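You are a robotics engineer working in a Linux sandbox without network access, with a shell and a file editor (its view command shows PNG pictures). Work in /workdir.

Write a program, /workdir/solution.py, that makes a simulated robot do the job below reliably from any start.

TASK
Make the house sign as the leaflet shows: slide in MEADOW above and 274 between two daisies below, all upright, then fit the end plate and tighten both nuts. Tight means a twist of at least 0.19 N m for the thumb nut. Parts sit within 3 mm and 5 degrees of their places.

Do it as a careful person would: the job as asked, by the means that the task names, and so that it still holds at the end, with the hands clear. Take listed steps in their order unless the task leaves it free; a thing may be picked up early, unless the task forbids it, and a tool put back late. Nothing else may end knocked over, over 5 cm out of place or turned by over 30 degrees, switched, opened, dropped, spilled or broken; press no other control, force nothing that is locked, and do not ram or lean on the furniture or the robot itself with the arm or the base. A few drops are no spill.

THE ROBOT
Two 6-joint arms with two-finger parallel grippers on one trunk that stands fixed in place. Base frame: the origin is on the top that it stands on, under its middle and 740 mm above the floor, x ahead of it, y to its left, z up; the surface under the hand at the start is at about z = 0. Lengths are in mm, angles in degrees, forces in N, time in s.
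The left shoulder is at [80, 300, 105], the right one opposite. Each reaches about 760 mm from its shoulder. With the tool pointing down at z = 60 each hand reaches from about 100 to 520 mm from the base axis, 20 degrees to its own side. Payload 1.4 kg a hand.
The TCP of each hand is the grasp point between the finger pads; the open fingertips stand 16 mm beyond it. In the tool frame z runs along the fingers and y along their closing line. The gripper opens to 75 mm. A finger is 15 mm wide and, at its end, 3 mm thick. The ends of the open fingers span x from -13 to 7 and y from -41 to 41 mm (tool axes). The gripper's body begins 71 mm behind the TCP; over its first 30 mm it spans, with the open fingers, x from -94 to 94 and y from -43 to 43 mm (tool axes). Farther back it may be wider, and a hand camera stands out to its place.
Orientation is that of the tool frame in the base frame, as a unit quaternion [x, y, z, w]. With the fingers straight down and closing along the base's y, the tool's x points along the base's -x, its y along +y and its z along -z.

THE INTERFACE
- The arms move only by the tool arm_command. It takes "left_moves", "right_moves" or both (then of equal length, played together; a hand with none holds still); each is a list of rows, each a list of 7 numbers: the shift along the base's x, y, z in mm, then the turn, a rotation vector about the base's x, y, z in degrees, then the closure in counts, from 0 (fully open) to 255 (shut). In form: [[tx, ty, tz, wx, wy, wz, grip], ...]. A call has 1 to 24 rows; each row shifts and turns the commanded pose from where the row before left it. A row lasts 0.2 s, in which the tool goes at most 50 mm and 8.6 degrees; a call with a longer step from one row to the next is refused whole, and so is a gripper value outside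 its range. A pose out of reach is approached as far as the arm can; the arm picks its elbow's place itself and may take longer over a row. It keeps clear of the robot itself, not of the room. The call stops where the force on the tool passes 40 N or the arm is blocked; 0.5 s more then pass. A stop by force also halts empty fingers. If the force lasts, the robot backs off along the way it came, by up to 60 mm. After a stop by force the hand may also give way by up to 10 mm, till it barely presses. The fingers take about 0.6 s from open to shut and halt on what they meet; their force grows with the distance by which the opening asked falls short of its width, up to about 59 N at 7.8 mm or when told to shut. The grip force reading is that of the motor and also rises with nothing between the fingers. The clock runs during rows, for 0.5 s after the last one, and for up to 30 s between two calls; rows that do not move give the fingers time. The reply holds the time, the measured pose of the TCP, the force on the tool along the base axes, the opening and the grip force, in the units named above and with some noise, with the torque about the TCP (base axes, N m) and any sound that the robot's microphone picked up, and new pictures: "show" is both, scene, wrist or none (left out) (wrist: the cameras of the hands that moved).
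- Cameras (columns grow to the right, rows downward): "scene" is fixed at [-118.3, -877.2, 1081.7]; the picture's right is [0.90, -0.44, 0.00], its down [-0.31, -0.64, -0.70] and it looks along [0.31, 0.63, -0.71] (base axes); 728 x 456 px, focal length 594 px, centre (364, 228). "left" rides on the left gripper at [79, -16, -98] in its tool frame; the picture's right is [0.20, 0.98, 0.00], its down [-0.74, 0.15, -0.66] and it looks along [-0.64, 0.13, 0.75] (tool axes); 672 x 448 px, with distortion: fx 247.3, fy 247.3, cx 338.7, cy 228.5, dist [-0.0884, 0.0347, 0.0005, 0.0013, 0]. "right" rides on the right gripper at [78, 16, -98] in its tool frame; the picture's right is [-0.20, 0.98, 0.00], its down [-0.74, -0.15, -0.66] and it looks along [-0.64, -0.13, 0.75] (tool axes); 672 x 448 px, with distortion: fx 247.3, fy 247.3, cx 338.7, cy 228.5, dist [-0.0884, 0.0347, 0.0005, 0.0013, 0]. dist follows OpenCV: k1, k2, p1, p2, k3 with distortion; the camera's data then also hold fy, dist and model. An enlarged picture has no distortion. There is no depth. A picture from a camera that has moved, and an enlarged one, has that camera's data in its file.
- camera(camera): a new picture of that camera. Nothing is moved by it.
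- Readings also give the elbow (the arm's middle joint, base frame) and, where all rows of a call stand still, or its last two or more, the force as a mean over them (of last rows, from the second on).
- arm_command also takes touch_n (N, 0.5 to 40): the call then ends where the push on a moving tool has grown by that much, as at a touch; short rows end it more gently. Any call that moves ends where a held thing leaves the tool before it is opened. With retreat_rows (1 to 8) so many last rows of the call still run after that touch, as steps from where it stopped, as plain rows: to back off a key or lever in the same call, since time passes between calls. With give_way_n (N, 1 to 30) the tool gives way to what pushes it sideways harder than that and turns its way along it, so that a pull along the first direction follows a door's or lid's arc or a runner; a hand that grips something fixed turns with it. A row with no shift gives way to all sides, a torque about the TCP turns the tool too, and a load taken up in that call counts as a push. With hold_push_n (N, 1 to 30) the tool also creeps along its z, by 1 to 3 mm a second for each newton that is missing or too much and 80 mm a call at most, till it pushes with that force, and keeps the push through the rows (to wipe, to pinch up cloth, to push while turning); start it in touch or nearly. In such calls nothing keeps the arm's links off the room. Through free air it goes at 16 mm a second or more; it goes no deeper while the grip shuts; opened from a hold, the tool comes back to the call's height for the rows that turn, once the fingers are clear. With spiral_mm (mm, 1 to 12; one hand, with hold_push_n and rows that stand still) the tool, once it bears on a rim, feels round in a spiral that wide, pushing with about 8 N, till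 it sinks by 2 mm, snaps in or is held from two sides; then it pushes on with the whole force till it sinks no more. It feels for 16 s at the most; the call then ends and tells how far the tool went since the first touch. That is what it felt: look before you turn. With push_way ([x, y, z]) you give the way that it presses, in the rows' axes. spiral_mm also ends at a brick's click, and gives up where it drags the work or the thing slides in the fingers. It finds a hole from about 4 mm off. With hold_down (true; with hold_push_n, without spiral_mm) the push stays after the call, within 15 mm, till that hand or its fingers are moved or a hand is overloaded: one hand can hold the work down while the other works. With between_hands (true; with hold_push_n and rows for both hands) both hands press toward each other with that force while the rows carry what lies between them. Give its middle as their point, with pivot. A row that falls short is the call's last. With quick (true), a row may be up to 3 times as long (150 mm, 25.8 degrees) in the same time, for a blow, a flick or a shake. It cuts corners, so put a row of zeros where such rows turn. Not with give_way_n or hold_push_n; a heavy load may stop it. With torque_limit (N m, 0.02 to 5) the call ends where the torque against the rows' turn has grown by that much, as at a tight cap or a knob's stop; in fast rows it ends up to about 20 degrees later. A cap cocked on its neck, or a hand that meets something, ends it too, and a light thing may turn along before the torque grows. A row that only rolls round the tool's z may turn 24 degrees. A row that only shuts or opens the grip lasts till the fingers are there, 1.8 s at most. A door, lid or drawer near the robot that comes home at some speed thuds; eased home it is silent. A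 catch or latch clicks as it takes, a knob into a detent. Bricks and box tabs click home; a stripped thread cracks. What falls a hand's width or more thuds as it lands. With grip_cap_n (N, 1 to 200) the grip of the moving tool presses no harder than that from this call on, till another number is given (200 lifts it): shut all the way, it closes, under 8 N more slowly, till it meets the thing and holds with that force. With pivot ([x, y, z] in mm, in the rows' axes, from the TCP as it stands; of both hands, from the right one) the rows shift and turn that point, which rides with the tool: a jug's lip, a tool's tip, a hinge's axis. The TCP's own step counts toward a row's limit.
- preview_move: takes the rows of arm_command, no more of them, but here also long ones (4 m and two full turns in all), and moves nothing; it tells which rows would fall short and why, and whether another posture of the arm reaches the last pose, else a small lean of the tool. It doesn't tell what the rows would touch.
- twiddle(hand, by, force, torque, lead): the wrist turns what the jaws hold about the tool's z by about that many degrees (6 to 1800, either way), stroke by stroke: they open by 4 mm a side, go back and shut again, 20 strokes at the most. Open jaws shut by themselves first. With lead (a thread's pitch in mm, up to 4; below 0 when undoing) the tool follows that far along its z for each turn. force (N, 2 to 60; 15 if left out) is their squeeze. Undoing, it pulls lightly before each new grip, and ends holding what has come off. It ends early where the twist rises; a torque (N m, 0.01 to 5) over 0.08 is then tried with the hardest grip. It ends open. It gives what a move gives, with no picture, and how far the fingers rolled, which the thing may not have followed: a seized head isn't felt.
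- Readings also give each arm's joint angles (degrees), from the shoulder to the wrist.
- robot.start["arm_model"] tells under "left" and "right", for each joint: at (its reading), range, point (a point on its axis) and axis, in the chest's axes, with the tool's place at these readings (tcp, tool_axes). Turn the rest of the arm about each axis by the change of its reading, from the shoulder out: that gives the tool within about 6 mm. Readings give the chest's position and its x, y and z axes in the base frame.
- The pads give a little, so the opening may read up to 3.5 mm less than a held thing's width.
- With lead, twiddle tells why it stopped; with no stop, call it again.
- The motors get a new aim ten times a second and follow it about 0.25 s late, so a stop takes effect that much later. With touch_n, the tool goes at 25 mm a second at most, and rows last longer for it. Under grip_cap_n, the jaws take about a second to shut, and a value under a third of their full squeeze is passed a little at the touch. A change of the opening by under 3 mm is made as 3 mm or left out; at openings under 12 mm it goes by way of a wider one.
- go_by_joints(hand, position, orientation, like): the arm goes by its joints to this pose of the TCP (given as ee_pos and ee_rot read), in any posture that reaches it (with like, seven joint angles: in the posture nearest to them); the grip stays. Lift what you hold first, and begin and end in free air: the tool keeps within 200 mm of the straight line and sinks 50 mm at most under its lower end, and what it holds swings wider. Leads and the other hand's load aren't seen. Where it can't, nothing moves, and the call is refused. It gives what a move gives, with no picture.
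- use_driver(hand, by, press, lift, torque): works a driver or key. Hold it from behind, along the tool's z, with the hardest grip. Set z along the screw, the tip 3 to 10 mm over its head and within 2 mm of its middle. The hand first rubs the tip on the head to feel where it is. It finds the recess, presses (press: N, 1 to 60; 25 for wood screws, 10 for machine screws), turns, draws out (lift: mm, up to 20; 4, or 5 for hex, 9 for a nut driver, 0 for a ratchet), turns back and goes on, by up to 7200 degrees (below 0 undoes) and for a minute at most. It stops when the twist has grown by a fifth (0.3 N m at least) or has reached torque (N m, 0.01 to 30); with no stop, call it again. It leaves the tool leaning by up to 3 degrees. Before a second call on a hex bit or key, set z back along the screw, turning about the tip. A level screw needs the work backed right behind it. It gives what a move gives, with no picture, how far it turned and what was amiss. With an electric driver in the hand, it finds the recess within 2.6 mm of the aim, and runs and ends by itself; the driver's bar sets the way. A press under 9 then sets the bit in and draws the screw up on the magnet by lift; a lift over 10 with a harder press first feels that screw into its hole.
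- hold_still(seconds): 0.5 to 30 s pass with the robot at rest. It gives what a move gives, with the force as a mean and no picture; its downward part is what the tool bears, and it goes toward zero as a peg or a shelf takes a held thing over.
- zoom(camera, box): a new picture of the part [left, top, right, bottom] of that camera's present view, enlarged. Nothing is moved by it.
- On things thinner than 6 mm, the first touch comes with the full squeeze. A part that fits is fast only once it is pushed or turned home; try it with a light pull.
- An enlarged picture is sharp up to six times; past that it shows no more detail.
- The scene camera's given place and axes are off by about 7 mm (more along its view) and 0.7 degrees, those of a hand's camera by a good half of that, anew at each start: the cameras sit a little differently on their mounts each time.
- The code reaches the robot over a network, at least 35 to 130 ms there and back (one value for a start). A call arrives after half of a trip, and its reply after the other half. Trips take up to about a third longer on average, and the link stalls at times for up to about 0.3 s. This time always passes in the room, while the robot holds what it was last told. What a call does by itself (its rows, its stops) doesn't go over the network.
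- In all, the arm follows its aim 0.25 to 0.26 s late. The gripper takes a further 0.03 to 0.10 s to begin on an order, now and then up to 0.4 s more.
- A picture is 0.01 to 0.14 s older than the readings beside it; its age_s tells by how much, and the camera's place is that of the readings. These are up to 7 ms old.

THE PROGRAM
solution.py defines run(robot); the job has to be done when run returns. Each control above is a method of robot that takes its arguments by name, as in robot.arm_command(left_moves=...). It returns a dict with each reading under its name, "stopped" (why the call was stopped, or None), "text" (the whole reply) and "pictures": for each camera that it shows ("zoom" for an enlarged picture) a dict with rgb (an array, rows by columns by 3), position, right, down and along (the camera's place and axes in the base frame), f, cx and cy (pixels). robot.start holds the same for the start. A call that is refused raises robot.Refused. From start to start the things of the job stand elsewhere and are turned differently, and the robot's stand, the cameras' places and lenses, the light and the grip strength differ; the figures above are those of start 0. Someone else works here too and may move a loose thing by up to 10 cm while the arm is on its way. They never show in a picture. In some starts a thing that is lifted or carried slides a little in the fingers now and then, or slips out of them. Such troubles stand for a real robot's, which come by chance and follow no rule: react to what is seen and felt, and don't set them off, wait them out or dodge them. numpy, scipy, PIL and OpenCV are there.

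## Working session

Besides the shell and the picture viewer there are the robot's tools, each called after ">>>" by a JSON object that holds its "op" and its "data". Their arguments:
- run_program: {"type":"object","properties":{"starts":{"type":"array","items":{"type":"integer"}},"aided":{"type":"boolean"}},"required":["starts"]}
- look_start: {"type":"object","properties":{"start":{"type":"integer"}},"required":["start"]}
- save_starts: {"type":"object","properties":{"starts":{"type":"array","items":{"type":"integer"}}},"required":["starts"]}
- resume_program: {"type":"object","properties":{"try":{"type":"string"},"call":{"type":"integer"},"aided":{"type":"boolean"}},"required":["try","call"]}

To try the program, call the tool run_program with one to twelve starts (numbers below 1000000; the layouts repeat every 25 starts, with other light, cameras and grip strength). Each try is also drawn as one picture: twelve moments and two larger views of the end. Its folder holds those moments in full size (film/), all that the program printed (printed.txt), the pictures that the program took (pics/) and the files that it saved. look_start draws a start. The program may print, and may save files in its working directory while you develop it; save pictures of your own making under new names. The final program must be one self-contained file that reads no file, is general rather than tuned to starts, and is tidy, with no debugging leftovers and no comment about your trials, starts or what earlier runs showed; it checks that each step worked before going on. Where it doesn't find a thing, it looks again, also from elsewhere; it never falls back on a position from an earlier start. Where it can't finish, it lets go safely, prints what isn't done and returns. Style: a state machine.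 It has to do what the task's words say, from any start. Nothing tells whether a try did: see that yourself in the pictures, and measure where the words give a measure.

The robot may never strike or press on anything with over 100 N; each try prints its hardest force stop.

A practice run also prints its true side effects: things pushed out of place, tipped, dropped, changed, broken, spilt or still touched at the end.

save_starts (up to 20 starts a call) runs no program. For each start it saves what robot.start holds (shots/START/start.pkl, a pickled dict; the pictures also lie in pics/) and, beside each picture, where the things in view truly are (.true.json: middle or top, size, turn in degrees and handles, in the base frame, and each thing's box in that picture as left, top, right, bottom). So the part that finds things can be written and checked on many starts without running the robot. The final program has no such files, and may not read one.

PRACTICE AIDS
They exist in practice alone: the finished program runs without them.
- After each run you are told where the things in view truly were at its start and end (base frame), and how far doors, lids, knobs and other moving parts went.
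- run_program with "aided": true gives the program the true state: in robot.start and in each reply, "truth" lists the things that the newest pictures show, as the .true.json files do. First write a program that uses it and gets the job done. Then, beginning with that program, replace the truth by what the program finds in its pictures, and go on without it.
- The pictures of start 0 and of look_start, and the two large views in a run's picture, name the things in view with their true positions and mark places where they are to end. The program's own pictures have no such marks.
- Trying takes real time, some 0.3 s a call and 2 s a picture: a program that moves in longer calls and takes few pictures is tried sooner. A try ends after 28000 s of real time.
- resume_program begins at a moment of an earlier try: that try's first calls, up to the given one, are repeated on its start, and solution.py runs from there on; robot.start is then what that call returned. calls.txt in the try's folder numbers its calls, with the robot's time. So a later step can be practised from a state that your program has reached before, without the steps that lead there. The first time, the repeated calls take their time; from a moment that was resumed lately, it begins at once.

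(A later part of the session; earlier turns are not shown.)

>>> {"op": "run_program", "data": {"starts": [510,511,512,513,514]}}

```text
start 510: the program ran to its end; ended at 1213 s after 784 calls; force stops 0; side effects: none; picture: runs/058_start510/film.png
truly, at the start (base frame, mm): slate sign frame middle [219.0, 528.0, 19.0], turned -176.0 degrees; letter m tile middle [425.0, 267.0, 4.0], turned 151.0 degrees; letter e tile middle [451.0, 716.0, 4.0], turned -88.0 degrees; letter a tile middle [146.0, 673.0, 4.0], turned -179.0 degrees; letter d tile middle [306.0, 364.0, 4.0], turned -58.0 degrees; letter o tile middle [97.0, 750.0, 4.0], turned 66.0 degrees; letter w tile middle [130.0, 46.0, 4.0], turned -90.0 degrees; daisy tile middle [299.0, 698.0, 4.0], turned 170.0 degrees; number two tile middle [389.0, 117.0, 4.0], turned 38.0 degrees; number seven tile middle [545.0, 721.0, 4.0], turned 85.0 degrees; daisy tile middle [143.0, 202.0, 4.0], turned -21.0 degrees; end plate middle [460.0, 444.0, 10.0], turned 0.0 degrees; thumb nut middle [425.0, 606.0, 7.0], turned -49.0 degrees; thumb nut middle [455.0, 169.0, 7.0], turned -180.0 degrees; starfish picture tile middle [368.0, -261.0, 5.0], turned -93.0 degrees; lighthouse picture tile middle [368.0, -355.0, 5.0], turned -4.0 degrees
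truly, at the end (base frame, mm): slate sign frame middle [218.0, 529.0, 19.0], turned -176.0 degrees; letter m tile middle [308.0, 502.0, 18.0], turned -176.0 degrees; letter e tile middle [274.0, 499.0, 18.0], turned -176.0 degrees; letter a tile middle [239.0, 497.0, 18.0], turned -176.0 degrees; letter d tile middle [204.0, 495.0, 18.0], turned -176.0 degrees; letter o tile middle [169.0, 492.0, 18.0], turned -176.0 degrees; letter w tile middle [135.0, 490.0, 18.0], turned -176.0 degrees; daisy tile middle [301.0, 568.0, 18.0], turned -176.0 degrees; number two tile middle [259.0, 565.0, 18.0], turned -176.0 degrees; number seven tile middle [217.0, 562.0, 18.0], turned -176.0 degrees; number four tile middle [175.0, 560.0, 18.0], turned -176.0 degrees; daisy tile middle [134.0, 557.0, 18.0], turned -176.0 degrees; end plate middle [87.0, 520.0, 28.0], turned 4.0 degrees; thumb nut middle [83.0, 587.0, 32.0], turned -20.0 degrees; thumb nut middle [92.0, 453.0, 32.0], turned -77.0 degrees; pennant picture tile middle [274.0, -355.0, 5.0], turned -94.0 degrees
The sign is assembled and both nuts are tight.

start 511: the program ran to its end; ended at 1405 s after 857 calls; force stops 0; side effects: none; picture: runs/058_start511/film.png
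truly, at the start (base frame, mm): slate sign frame middle [337.0, 339.0, 19.0], turned -86.0 degrees; letter m tile middle [229.0, 131.0, 4.0], turned -76.0 degrees; letter e tile middle [143.0, 359.0, 4.0], turned 11.0 degrees; letter a tile middle [459.0, 660.0, 4.0], turned -39.0 degrees; letter d tile middle [155.0, 278.0, 4.0], turned 176.0 degrees; letter o tile middle [247.0, 648.0, 4.0], turned -155.0 degrees; letter w tile middle [400.0, 68.0, 4.0], turned 36.0 degrees; daisy tile middle [562.0, 613.0, 4.0], turned -112.0 degrees; number two tile middle [205.0, -62.0, 4.0], turned -68.0 degrees; number seven tile middle [459.0, 562.0, 4.0], turned -81.0 degrees; number four tile middle [627.0, -56.0, 4.0], turned 132.0 degrees; daisy tile middle [344.0, -33.0, 4.0], turned 152.0 degrees; end plate middle [477.0, 347.0, 10.0], turned -5.0 degrees; thumb nut middle [503.0, 482.0, 7.0], turned 58.0 degrees; thumb nut middle [460.0, 142.0, 7.0], turned -113.0 degrees; sun picture tile middle [368.0, -267.0, 5.0], turned 2.0 degrees
truly, at the end (base frame, mm): slate sign frame middle [337.0, 339.0, 19.0], turned -86.0 degrees; letter m tile middle [363.0, 430.0, 18.0], turned -86.0 degrees; letter e tile middle [366.0, 395.0, 18.0], turned -86.0 degrees; letter a tile middle [368.0, 360.0, 18.0], turned -86.0 degrees; letter d tile middle [371.0, 326.0, 18.0], turned -86.0 degrees; letter o tile middle [373.0, 291.0, 18.0], turned -86.0 degrees; letter w tile middle [376.0, 256.0, 18.0], turned -86.0 degrees; daisy tile middle [310.0, 255.0, 18.0], turned -86.0 degrees; number two tile middle [301.0, 380.0, 18.0], turned -86.0 degrees; number seven tile middle [304.0, 338.0, 18.0], turned -86.0 degrees; number four tile middle [307.0, 296.0, 18.0], turned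 -86.0 degrees; daisy tile middle [298.0, 422.0, 18.0], turned -86.0 degrees; end plate middle [347.0, 208.0, 28.0], turned -86.0 degrees; thumb nut middle [280.0, 204.0, 32.0], turned 175.0 degrees; thumb nut middle [414.0, 214.0, 32.0], turned 10.0 degrees; pennant picture tile middle [274.0, -455.0, 5.0], turned -94.0 degrees
The sign is assembled and both nuts are tight.

start 512: the program ran to its end; ended at 1435 s after 898 calls; force stops 0; side effects: none; picture: runs/058_start512/film.png
truly, at the start (base frame, mm): slate sign frame middle [401.0, 136.0, 19.0], turned 84.0 degrees; letter m tile middle [213.0, 79.0, 4.0], turned 95.0 degrees; letter e tile middle [632.0, 69.0, 4.0], turned -33.0 degrees; letter a tile middle [633.0, -87.0, 4.0], turned 91.0 degrees; letter d tile middle [352.0, -97.0, 4.0], turned 130.0 degrees; letter o tile middle [742.0, 140.0, 4.0], turned -119.0 degrees; letter w tile middle [128.0, -47.0, 4.0], turned 152.0 degrees; daisy tile middle [757.0, 14.0, 4.0], turned -79.0 degrees; number two tile middle [79.0, 110.0, 4.0], turned 56.0 degrees; number seven tile middle [722.0, -302.0, 4.0], turned 116.0 degrees; number four tile middle [138.0, -210.0, 4.0], turned 65.0 degrees; daisy tile middle [218.0, -20.0, 4.0], turned 147.0 degrees; end plate middle [390.0, -192.0, 10.0], turned -89.0 degrees; thumb nut middle [543.0, -172.0, 7.0], turned -128.0 degrees; thumb nut middle [263.0, -190.0, 7.0], turned 142.0 degrees; leaflet middle [433.0, -350.0, 133.0], turned 180.0 degrees
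truly, at the end (base frame, mm): slate sign frame middle [401.0, 136.0, 19.0], turned 84.0 degrees; letter m tile middle [359.0, 51.0, 18.0], turned 84.0 degrees; letter e tile middle [363.0, 86.0, 18.0], turned 84.0 degrees; letter a tile middle [366.0, 121.0, 18.0], turned 84.0 degrees; letter d tile middle [370.0, 155.0, 18.0], turned 84.0 degrees; letter o tile middle [374.0, 190.0, 18.0], turned 84.0 degrees; letter w tile middle [378.0, 225.0, 18.0], turned 84.0 degrees; daisy tile middle [443.0, 214.0, 18.0], turned 84.0 degrees; number two tile middle [429.0, 89.0, 18.0], turned 84.0 degrees; number seven tile middle [434.0, 131.0, 18.0], turned 84.0 degrees; number four tile middle [438.0, 173.0, 18.0], turned 84.0 degrees; daisy tile middle [425.0, 48.0, 18.0], turned 84.0 degrees; end plate middle [415.0, 267.0, 28.0], turned 84.0 degrees; thumb nut middle [481.0, 259.0, 32.0], turned 180.0 degrees; thumb nut middle [348.0, 273.0, 32.0], turned 151.0 degrees; leaflet middle [434.0, -348.0, 133.0], turned 179.0 degrees
The sign is assembled and both nuts are tight.

start 513: the program ran to its end; ended at 1062 s after 711 calls; force stops 0; side effects: none; picture: runs/058_start513/film.png
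truly, at the start (base frame, mm): slate sign frame middle [332.0, 214.0, 19.0], turned -92.0 degrees; letter m tile middle [175.0, 168.0, 4.0], turned -69.0 degrees; letter e tile middle [292.0, 493.0, 4.0], turned -100.0 degrees; letter a tile middle [375.0, 447.0, 4.0], turned -46.0 degrees; letter d tile middle [366.0, -36.0, 4.0], turned -131.0 degrees; letter o tile middle [184.0, 264.0, 4.0], turned 52.0 degrees; letter w tile middle [159.0, 89.0, 4.0], turned -112.0 degrees; daisy tile middle [192.0, 376.0, 4.0], turned 76.0 degrees; number two tile middle [492.0, -11.0, 4.0], turned 30.0 degrees; number seven tile middle [476.0, 470.0, 4.0], turned 163.0 degrees; number four tile middle [446.0, -142.0, 4.0], turned -107.0 degrees; daisy tile middle [342.0, -177.0, 4.0], turned -46.0 degrees; end plate middle [470.0, 233.0, 10.0], turned -9.0 degrees; thumb nut middle [478.0, 347.0, 7.0], turned -93.0 degrees; thumb nut middle [501.0, 102.0, 7.0], turned -158.0 degrees; sun picture tile middle [368.0, -367.0, 5.0], turned 2.0 degrees
truly, at the end (base frame, mm): slate sign frame middle [333.0, 214.0, 19.0], turned -92.0 degrees; letter m tile middle [368.0, 301.0, 18.0], turned -92.0 degrees; letter e tile middle [367.0, 267.0, 18.0], turned -92.0 degrees; letter a tile middle [366.0, 232.0, 18.0], turned -92.0 degrees; letter d tile middle [365.0, 197.0, 18.0], turned -92.0 degrees; letter o tile middle [364.0, 162.0, 18.0], turned -92.0 degrees; letter w tile middle [364.0, 128.0, 18.0], turned -92.0 degrees; daisy tile middle [297.0, 133.0, 18.0], turned -92.0 degrees; number two tile middle [300.0, 258.0, 18.0], turned -92.0 degrees; number seven tile middle [299.0, 216.0, 18.0], turned -92.0 degrees; number four tile middle [298.0, 174.0, 18.0], turned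 -92.0 degrees; daisy tile middle [301.0, 300.0, 18.0], turned -92.0 degrees; end plate middle [329.0, 82.0, 28.0], turned -92.0 degrees; thumb nut middle [396.0, 81.0, 32.0], turned 48.0 degrees; thumb nut middle [262.0, 85.0, 32.0], turned -147.0 degrees; goldfish picture tile middle [274.0, -461.0, 5.0], turned 177.0 degrees
The sign is assembled and both nuts are tight.

start 514: the program ran to its end; ended at 1160 s after 767 calls; force stops 0; side effects: none; picture: runs/058_start514/film.png
truly, at the start (base frame, mm): slate sign frame middle [341.0, 202.0, 19.0], turned -90.0 degrees; letter m tile middle [508.0, -109.0, 4.0], turned -144.0 degrees; letter e tile middle [603.0, 579.0, 4.0], turned 44.0 degrees; letter a tile middle [473.0, 489.0, 4.0], turned 168.0 degrees; letter d tile middle [393.0, -48.0, 4.0], turned 159.0 degrees; letter o tile middle [147.0, 260.0, 4.0], turned 179.0 degrees; letter w tile middle [67.0, 138.0, 4.0], turned -147.0 degrees; daisy tile middle [197.0, 397.0, 4.0], turned 175.0 degrees; number two tile middle [193.0, -44.0, 4.0], turned 66.0 degrees; number seven tile middle [178.0, 493.0, 4.0], turned -95.0 degrees; number four tile middle [177.0, -172.0, 4.0], turned -138.0 degrees; daisy tile middle [413.0, -141.0, 4.0], turned -8.0 degrees; end plate middle [507.0, 179.0, 10.0], turned 0.0 degrees; thumb nut middle [491.0, 376.0, 7.0], turned 35.0 degrees; thumb nut middle [500.0, 45.0, 7.0], turned -84.0 degrees; sun picture tile middle [368.0, -367.0, 5.0], turned 2.0 degrees
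truly, at the end (base frame, mm): slate sign frame middle [341.0, 202.0, 19.0], turned -90.0 degrees; letter m tile middle [375.0, 289.0, 18.0], turned -90.0 degrees; letter e tile middle [374.0, 255.0, 18.0], turned -90.0 degrees; letter a tile middle [374.0, 220.0, 18.0], turned -90.0 degrees; letter d tile middle [374.0, 185.0, 18.0], turned -90.0 degrees; letter o tile middle [374.0, 150.0, 18.0], turned -90.0 degrees; letter w tile middle [374.0, 115.0, 18.0], turned -90.0 degrees; daisy tile middle [308.0, 119.0, 18.0], turned -90.0 degrees; number two tile middle [308.0, 245.0, 18.0], turned -90.0 degrees; number seven tile middle [308.0, 203.0, 18.0], turned -90.0 degrees; number four tile middle [308.0, 161.0, 18.0], turned -90.0 degrees; daisy tile middle [309.0, 287.0, 18.0], turned -90.0 degrees; end plate middle [340.0, 70.0, 28.0], turned 89.0 degrees; thumb nut middle [273.0, 71.0, 32.0], turned -148.0 degrees; pennant picture tile middle [274.0, -555.0, 5.0], turned -94.0 degrees; goldfish picture tile middle [274.0, -461.0, 5.0], turned 177.0 degrees
The sign is assembled and both nuts are tight.
```

>>> {"op": "run_program", "data": {"starts": [515,516,517,518,519]}}

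```text
start 515: the program ran to its end; ended at 1153 s after 767 calls; force stops 0; side effects: none; picture: runs/059_start515/film.png
truly, at the start (base frame, mm): slate sign frame middle [341.0, 32.0, 19.0], turned -89.0 degrees; letter m tile middle [397.0, -327.0, 4.0], turned 95.0 degrees; letter e tile middle [124.0, 42.0, 4.0], turned 37.0 degrees; letter a tile middle [480.0, 255.0, 4.0], turned -48.0 degrees; letter d tile middle [347.0, -184.0, 4.0], turned 88.0 degrees; letter o tile middle [504.0, 384.0, 4.0], turned -137.0 degrees; letter w tile middle [167.0, -210.0, 4.0], turned 4.0 degrees; daisy tile middle [214.0, 383.0, 4.0], turned -79.0 degrees; number two tile middle [208.0, -88.0, 4.0], turned 5.0 degrees; number seven tile middle [642.0, 318.0, 4.0], turned -75.0 degrees; number four tile middle [581.0, -359.0, 4.0], turned 118.0 degrees; daisy tile middle [318.0, -247.0, 4.0], turned -111.0 degrees; end plate middle [495.0, -6.0, 10.0], turned 0.0 degrees; thumb nut middle [480.0, 154.0, 7.0], turned 29.0 degrees; thumb nut middle [456.0, -142.0, 7.0], turned -96.0 degrees; number five tile middle [369.0, 330.0, 4.0], turned -94.0 degrees
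truly, at the end (base frame, mm): slate sign frame middle [341.0, 32.0, 19.0], turned -89.0 degrees; letter m tile middle [373.0, 121.0, 18.0], turned -89.0 degrees; letter e tile middle [374.0, 86.0, 18.0], turned -89.0 degrees; letter a tile middle [375.0, 52.0, 18.0], turned -89.0 degrees; letter d tile middle [375.0, 17.0, 18.0], turned -89.0 degrees; letter o tile middle [376.0, -18.0, 18.0], turned -89.0 degrees; letter w tile middle [377.0, -53.0, 18.0], turned -89.0 degrees; daisy tile middle [310.0, -51.0, 18.0], turned -89.0 degrees; number two tile middle [308.0, 74.0, 18.0], turned -89.0 degrees; number seven tile middle [308.0, 32.0, 18.0], turned -89.0 degrees; number four tile middle [309.0, -9.0, 18.0], turned -89.0 degrees; daisy tile middle [307.0, 116.0, 18.0], turned -89.0 degrees; end plate middle [344.0, -99.0, 28.0], turned -88.0 degrees; thumb nut middle [278.0, -100.0, 32.0], turned -156.0 degrees; thumb nut middle [412.0, -97.0, 32.0], turned -51.0 degrees; sail picture tile middle [274.0, -567.0, 5.0], turned -85.0 degrees
The sign is assembled and both nuts are tight.

start 516: the program ran to its end; ended at 1145 s after 730 calls; force stops 0; side effects: none; picture: runs/059_start516/film.png
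truly, at the start (base frame, mm): slate sign frame middle [344.0, 139.0, 19.0], turned -91.0 degrees; letter m tile middle [444.0, -74.0, 4.0], turned -140.0 degrees; letter e tile middle [153.0, 165.0, 4.0], turned -131.0 degrees; letter a tile middle [217.0, 379.0, 4.0], turned 59.0 degrees; letter d tile middle [170.0, 53.0, 4.0], turned 33.0 degrees; letter o tile middle [466.0, 432.0, 4.0], turned -170.0 degrees; letter w tile middle [232.0, -131.0, 4.0], turned 169.0 degrees; daisy tile middle [271.0, 548.0, 4.0], turned -87.0 degrees; number two tile middle [497.0, -259.0, 4.0], turned 116.0 degrees; number seven tile middle [380.0, 349.0, 4.0], turned -2.0 degrees; number four tile middle [219.0, -254.0, 4.0], turned -42.0 degrees; daisy tile middle [146.0, -65.0, 4.0], turned -124.0 degrees; end plate middle [478.0, 198.0, 10.0], turned 0.0 degrees; thumb nut middle [467.0, 328.0, 7.0], turned 47.0 degrees; thumb nut middle [498.0, 2.0, 7.0], turned 123.0 degrees; sun picture tile middle [368.0, -417.0, 5.0], turned 2.0 degrees
truly, at the end (base frame, mm): slate sign frame middle [344.0, 139.0, 19.0], turned -91.0 degrees; letter m tile middle [378.0, 227.0, 18.0], turned -91.0 degrees; letter e tile middle [378.0, 192.0, 18.0], turned -91.0 degrees; letter a tile middle [377.0, 157.0, 18.0], turned -91.0 degrees; letter d tile middle [378.0, 122.0, 18.0], turned -91.0 degrees; letter o tile middle [377.0, 88.0, 18.0], turned -91.0 degrees; letter w tile middle [377.0, 53.0, 18.0], turned -91.0 degrees; daisy tile middle [310.0, 57.0, 18.0], turned -91.0 degrees; number two tile middle [312.0, 182.0, 18.0], turned -91.0 degrees; number seven tile middle [311.0, 140.0, 18.0], turned -91.0 degrees; number four tile middle [311.0, 99.0, 18.0], turned -91.0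 degrees; daisy tile middle [312.0, 224.0, 18.0], turned -91.0 degrees; end plate middle [342.0, 8.0, 28.0], turned 90.0 degrees; thumb nut middle [409.0, 7.0, 32.0], turned 141.0 degrees; thumb nut middle [275.0, 9.0, 32.0], turned 114.0 degrees; goldfish picture tile middle [274.0, -511.0, 5.0], turned 177.0 degrees
The sign is assembled and both nuts are tight.

start 517: the program ran to its end; ended at 1199 s after 765 calls; force stops 0; side effects: none; picture: runs/059_start517/film.png
truly, at the start (base frame, mm): slate sign frame middle [331.0, -8.0, 19.0], turned -88.0 degrees; letter m tile middle [175.0, -8.0, 4.0], turned 25.0 degrees; letter e tile middle [153.0, 279.0, 4.0], turned 10.0 degrees; letter a tile middle [413.0, 249.0, 4.0], turned -127.0 degrees; letter d tile middle [338.0, -421.0, 4.0], turned 160.0 degrees; letter o tile middle [296.0, 238.0, 4.0], turned -91.0 degrees; letter w tile middle [262.0, -280.0, 4.0], turned 171.0 degrees; daisy tile middle [599.0, 295.0, 4.0], turned -124.0 degrees; number two tile middle [155.0, -185.0, 4.0], turned -156.0 degrees; number seven tile middle [494.0, 193.0, 4.0], turned -97.0 degrees; number four tile middle [487.0, -408.0, 4.0], turned 180.0 degrees; daisy tile middle [363.0, -312.0, 4.0], turned -4.0 degrees; end plate middle [484.0, 17.0, 10.0], turned 1.0 degrees; thumb nut middle [486.0, 135.0, 7.0], turned -130.0 degrees; thumb nut middle [454.0, -164.0, 7.0], turned -154.0 degrees; number five tile middle [369.0, 330.0, 4.0], turned -94.0 degrees
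truly, at the end (base frame, mm): slate sign frame middle [332.0, -8.0, 19.0], turned -87.0 degrees; letter m tile middle [361.0, 82.0, 18.0], turned -88.0 degrees; letter e tile middle [363.0, 47.0, 18.0], turned -88.0 degrees; letter a tile middle [365.0, 12.0, 18.0], turned -88.0 degrees; letter d tile middle [366.0, -23.0, 18.0], turned -88.0 degrees; letter o tile middle [367.0, -58.0, 18.0], turned -88.0 degrees; letter w tile middle [368.0, -92.0, 18.0], turned -88.0 degrees; daisy tile middle [302.0, -92.0, 18.0], turned -88.0 degrees; number two tile middle [297.0, 33.0, 18.0], turned -88.0 degrees; number seven tile middle [299.0, -8.0, 18.0], turned -88.0 degrees; number four tile middle [301.0, -50.0, 18.0], turned -88.0 degrees; end plate middle [337.0, -139.0, 28.0], turned -87.0 degrees; thumb nut middle [271.0, -142.0, 32.0], turned -124.0 degrees; thumb nut middle [405.0, -136.0, 32.0], turned -133.0 degrees; sail picture tile middle [274.0, -567.0, 5.0], turned -85.0 degrees; number five tile middle [369.0, 330.0, 4.0], turned -94.0 degrees
The sign is assembled and both nuts are tight.

start 518: the program ran to its end; ended at 1126 s after 734 calls; force stops 0; side effects: none; picture: runs/059_start518/film.png
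truly, at the start (base frame, mm): slate sign frame middle [333.0, 82.0, 19.0], turned -88.0 degrees; letter m tile middle [309.0, -172.0, 4.0], turned 117.0 degrees; letter e tile middle [268.0, 461.0, 4.0], turned 109.0 degrees; letter a tile middle [439.0, 288.0, 4.0], turned -95.0 degrees; letter d tile middle [119.0, 21.0, 4.0], turned 76.0 degrees; letter o tile middle [295.0, 348.0, 4.0], turned -37.0 degrees; letter w tile middle [429.0, -258.0, 4.0], turned -73.0 degrees; daisy tile middle [508.0, 504.0, 4.0], turned -111.0 degrees; number two tile middle [135.0, 148.0, 4.0], turned -126.0 degrees; number seven tile middle [552.0, 392.0, 4.0], turned 85.0 degrees; number four tile middle [200.0, -180.0, 4.0], turned 79.0 degrees; daisy tile middle [542.0, -189.0, 4.0], turned -56.0 degrees; end plate middle [479.0, 110.0, 10.0], turned -3.0 degrees; thumb nut middle [484.0, 224.0, 7.0], turned 137.0 degrees; thumb nut middle [398.0, -114.0, 7.0], turned -85.0 degrees; number five tile middle [369.0, 430.0, 4.0], turned -94.0 degrees
truly, at the end (base frame, mm): slate sign frame middle [333.0, 82.0, 19.0], turned -88.0 degrees; letter m tile middle [363.0, 171.0, 18.0], turned -88.0 degrees; letter e tile middle [365.0, 137.0, 18.0], turned -88.0 degrees; letter a tile middle [366.0, 102.0, 18.0], turned -88.0 degrees; letter d tile middle [367.0, 67.0, 18.0], turned -88.0 degrees; letter o tile middle [368.0, 32.0, 18.0], turned -88.0 degrees; letter w tile middle [369.0, -3.0, 18.0], turned -88.0 degrees; daisy tile middle [303.0, -2.0, 18.0], turned -88.0 degrees; number two tile middle [299.0, 124.0, 18.0], turned -88.0 degrees; number seven tile middle [300.0, 82.0, 18.0], turned -88.0 degrees; number four tile middle [301.0, 40.0, 18.0], turned -88.0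 degrees; daisy tile middle [297.0, 165.0, 18.0], turned -88.0 degrees; end plate middle [337.0, -50.0, 28.0], turned 92.0 degrees; thumb nut middle [271.0, -51.0, 32.0], turned -119.0 degrees; thumb nut middle [405.0, -47.0, 32.0], turned -11.0 degrees; sail picture tile middle [274.0, -467.0, 5.0], turned -85.0 degrees
The sign is assembled and both nuts are tight.

start 519: the program ran to its end; ended at 751 s after 458 calls; force stops 0; side effects: none; picture: runs/059_start519/film.png
truly, at the start (base frame, mm): slate sign frame middle [337.0, 324.0, 19.0], turned -89.0 degrees; letter m tile middle [233.0, -109.0, 4.0], turned 141.0 degrees; letter e tile middle [566.0, 607.0, 4.0], turned 0.0 degrees; letter a tile middle [101.0, 534.0, 4.0], turned -11.0 degrees; letter d tile middle [293.0, 42.0, 4.0], turned -84.0 degrees; letter o tile middle [232.0, 589.0, 4.0], turned 85.0 degrees; letter w tile middle [115.0, 133.0, 4.0], turned -145.0 degrees; daisy tile middle [191.0, 401.0, 4.0], turned -144.0 degrees; number two tile middle [152.0, 317.0, 4.0], turned -176.0 degrees; number seven tile middle [509.0, 681.0, 4.0], turned 79.0 degrees; number four tile middle [583.0, 53.0, 4.0], turned 158.0 degrees; daisy tile middle [362.0, -46.0, 4.0], turned 34.0 degrees; end plate middle [479.0, 310.0, 10.0], turned 1.0 degrees; thumb nut middle [495.0, 455.0, 7.0], turned 13.0 degrees; thumb nut middle [472.0, 200.0, 7.0], turned -6.0 degrees; sun picture tile middle [368.0, -267.0, 5.0], turned 2.0 degrees
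truly, at the end (base frame, mm): slate sign frame middle [337.0, 324.0, 19.0], turned -89.0 degrees; letter m tile middle [368.0, 413.0, 18.0], turned -89.0 degrees; letter e tile middle [368.0, 378.0, 18.0], turned -89.0 degrees; letter a tile middle [369.0, 343.0, 18.0], turned -89.0 degrees; letter d tile middle [370.0, 309.0, 18.0], turned -89.0 degrees; letter o tile middle [370.0, 274.0, 18.0], turned -89.0 degrees; daisy tile middle [305.0, 253.0, 18.0], turned -88.0 degrees; number two tile middle [163.0, 313.0, 4.0], turned -176.0 degrees; number seven tile middle [509.0, 681.0, 4.0], turned 79.0 degrees; number four tile middle [583.0, 53.0, 4.0], turned 158.0 degrees; daisy tile middle [362.0, -46.0, 4.0], turned 34.0 degrees; end plate middle [479.0, 310.0, 10.0], turned 1.0 degrees; thumb nut middle [472.0, 200.0, 7.0], turned -6.0 degrees; pennant picture tile middle [274.0, -455.0, 5.0], turned -94.0 degrees; lighthouse picture tile middle [368.0, -455.0, 5.0], turned -4.0 degrees; goldfish picture tile middle [274.0, -361.0, 5.0], turned 177.0 degrees
Stopped, since the left arm stopped: a move fell short. Not in place: the 2 tile, the 7 tile, the 4 tile, the daisy tile, the end plate, a thumb nut, a thumb nut
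```

```bash
cd /workdir; cat runs/059_start519/printed.txt; tail -50 runs/059_start519/calls.txt | cut -c1-220; ls runs/059_start519/pics | grep png | tail -12; ls src dev
```

```text
Stopped, since the left arm stopped: a move fell short. Not in place: the 2 tile, the 7 tile, the 4 tile, the daisy tile, the end plate, a thumb nut, a thumb nut
409 679.1 s arm_command
410 680.4 s arm_command
411 682.0 s arm_command
412 683.7 s arm_command
413 686.2 s go_by_joints
414 686.4 s zoom
415 687.8 s arm_command
416 689.0 s arm_command
417 690.7 s arm_command
418 693.2 s go_by_joints
419 693.3 s zoom
420 694.8 s arm_command
421 696.0 s arm_command
422 697.7 s arm_command
423 700.2 s go_by_joints
424 700.4 s zoom
425 701.8 s arm_command
426 703.0 s arm_command
427 704.7 s arm_command
428 707.7 s go_by_joints
429 707.9 s zoom
430 709.3 s arm_command
431 710.6 s arm_command
432 712.3 s arm_command
433 713.9 s arm_command
434 716.4 s go_by_joints
435 716.5 s zoom
436 717.9 s arm_command
437 719.1 s arm_command
438 720.8 s arm_command
439 722.9 s go_by_joints
440 723.0 s zoom
441 724.4 s arm_command
442 725.6 s arm_command
443 727.3 s arm_command
444 730.0 s go_by_joints
445 730.1 s zoom
446 731.6 s arm_command
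447 732.6 s arm_command
448 734.3 s arm_command
449 737.1 s go_by_joints
450 737.2 s zoom
451 738.6 s arm_command
452 739.9 s arm_command
453 741.5 s arm_command
454 744.4 s arm_command
455 746.1 s arm_command
456 747.0 s go_by_joints
457 749.7 s arm_command
458 750.6 s arm_command
432_zoom.png
437_zoom.png
443_zoom.png
449_zoom.png
455_zoom.png
460_zoom.png
465_zoom.png
471_zoom.png
477_zoom.png
482_zoom.png
487_zoom.png
492_zoom.png
dev:
__pycache__
base.py
cfg.json
chk.sh
cp.py
dump.py
dump_find.py
dv.py
ed.py
fm.py
g1.py
g10.py
g11.py
g2.py
g20.py
g21.py
g22.py
g23.py
g24.py
g25.py
g26.py
g27.py
g3.py
g30.py
g31.py
g32.py
g33.py
g34.py
g35.py
g36.py
g37.py
g38.py
g39.py
g4.py
g40.py
g41.py
g42.py
g43.py
g44.py
g45.py
g5.py
g50.py
g51.py
g52.py
g53.py
g6.py
g7.py
g8.py
g9.py
geo1.py
h1.py
h10.py
h11.py
h12.py
h2.py
h20.py
h21.py
h22.py
h23.py
h24.py
h25.py
h26.py
h27.py
h28.py
h29.py
h3.py
h4.py
h40.py
h41.py
h42.py
h43.py
h44.py
h45.py
h46.py
h47.py
h5.py
h50.py
h51.py
h6.py
h7.py
h8.py
h9.py
harness.py
k1.py
k2.py
k3.py
k4.py
k5.py
k6.py
k7.py
kin.py
lay.py
mont.py
off.py
off2.py
off3.py
off4.py
reg.py
rm.py
rv.py
sol.py
st.py
t1.py
t2.py
t3.py
t4.py
t5.py
t6.py
t7.py
tail.py
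vis.py
x1.py
x2.py
x20.py
x21.py
x3.py
x30.py
x31.py
x32.py
x33.py
x40.py
x50.py
x51.py
x52.py

src:
a_math.py
b_arm.py
c_shapes.py
d_view.py
e_find.py
f_world.py
g_plan.py
h_work.py
i_job.py
```

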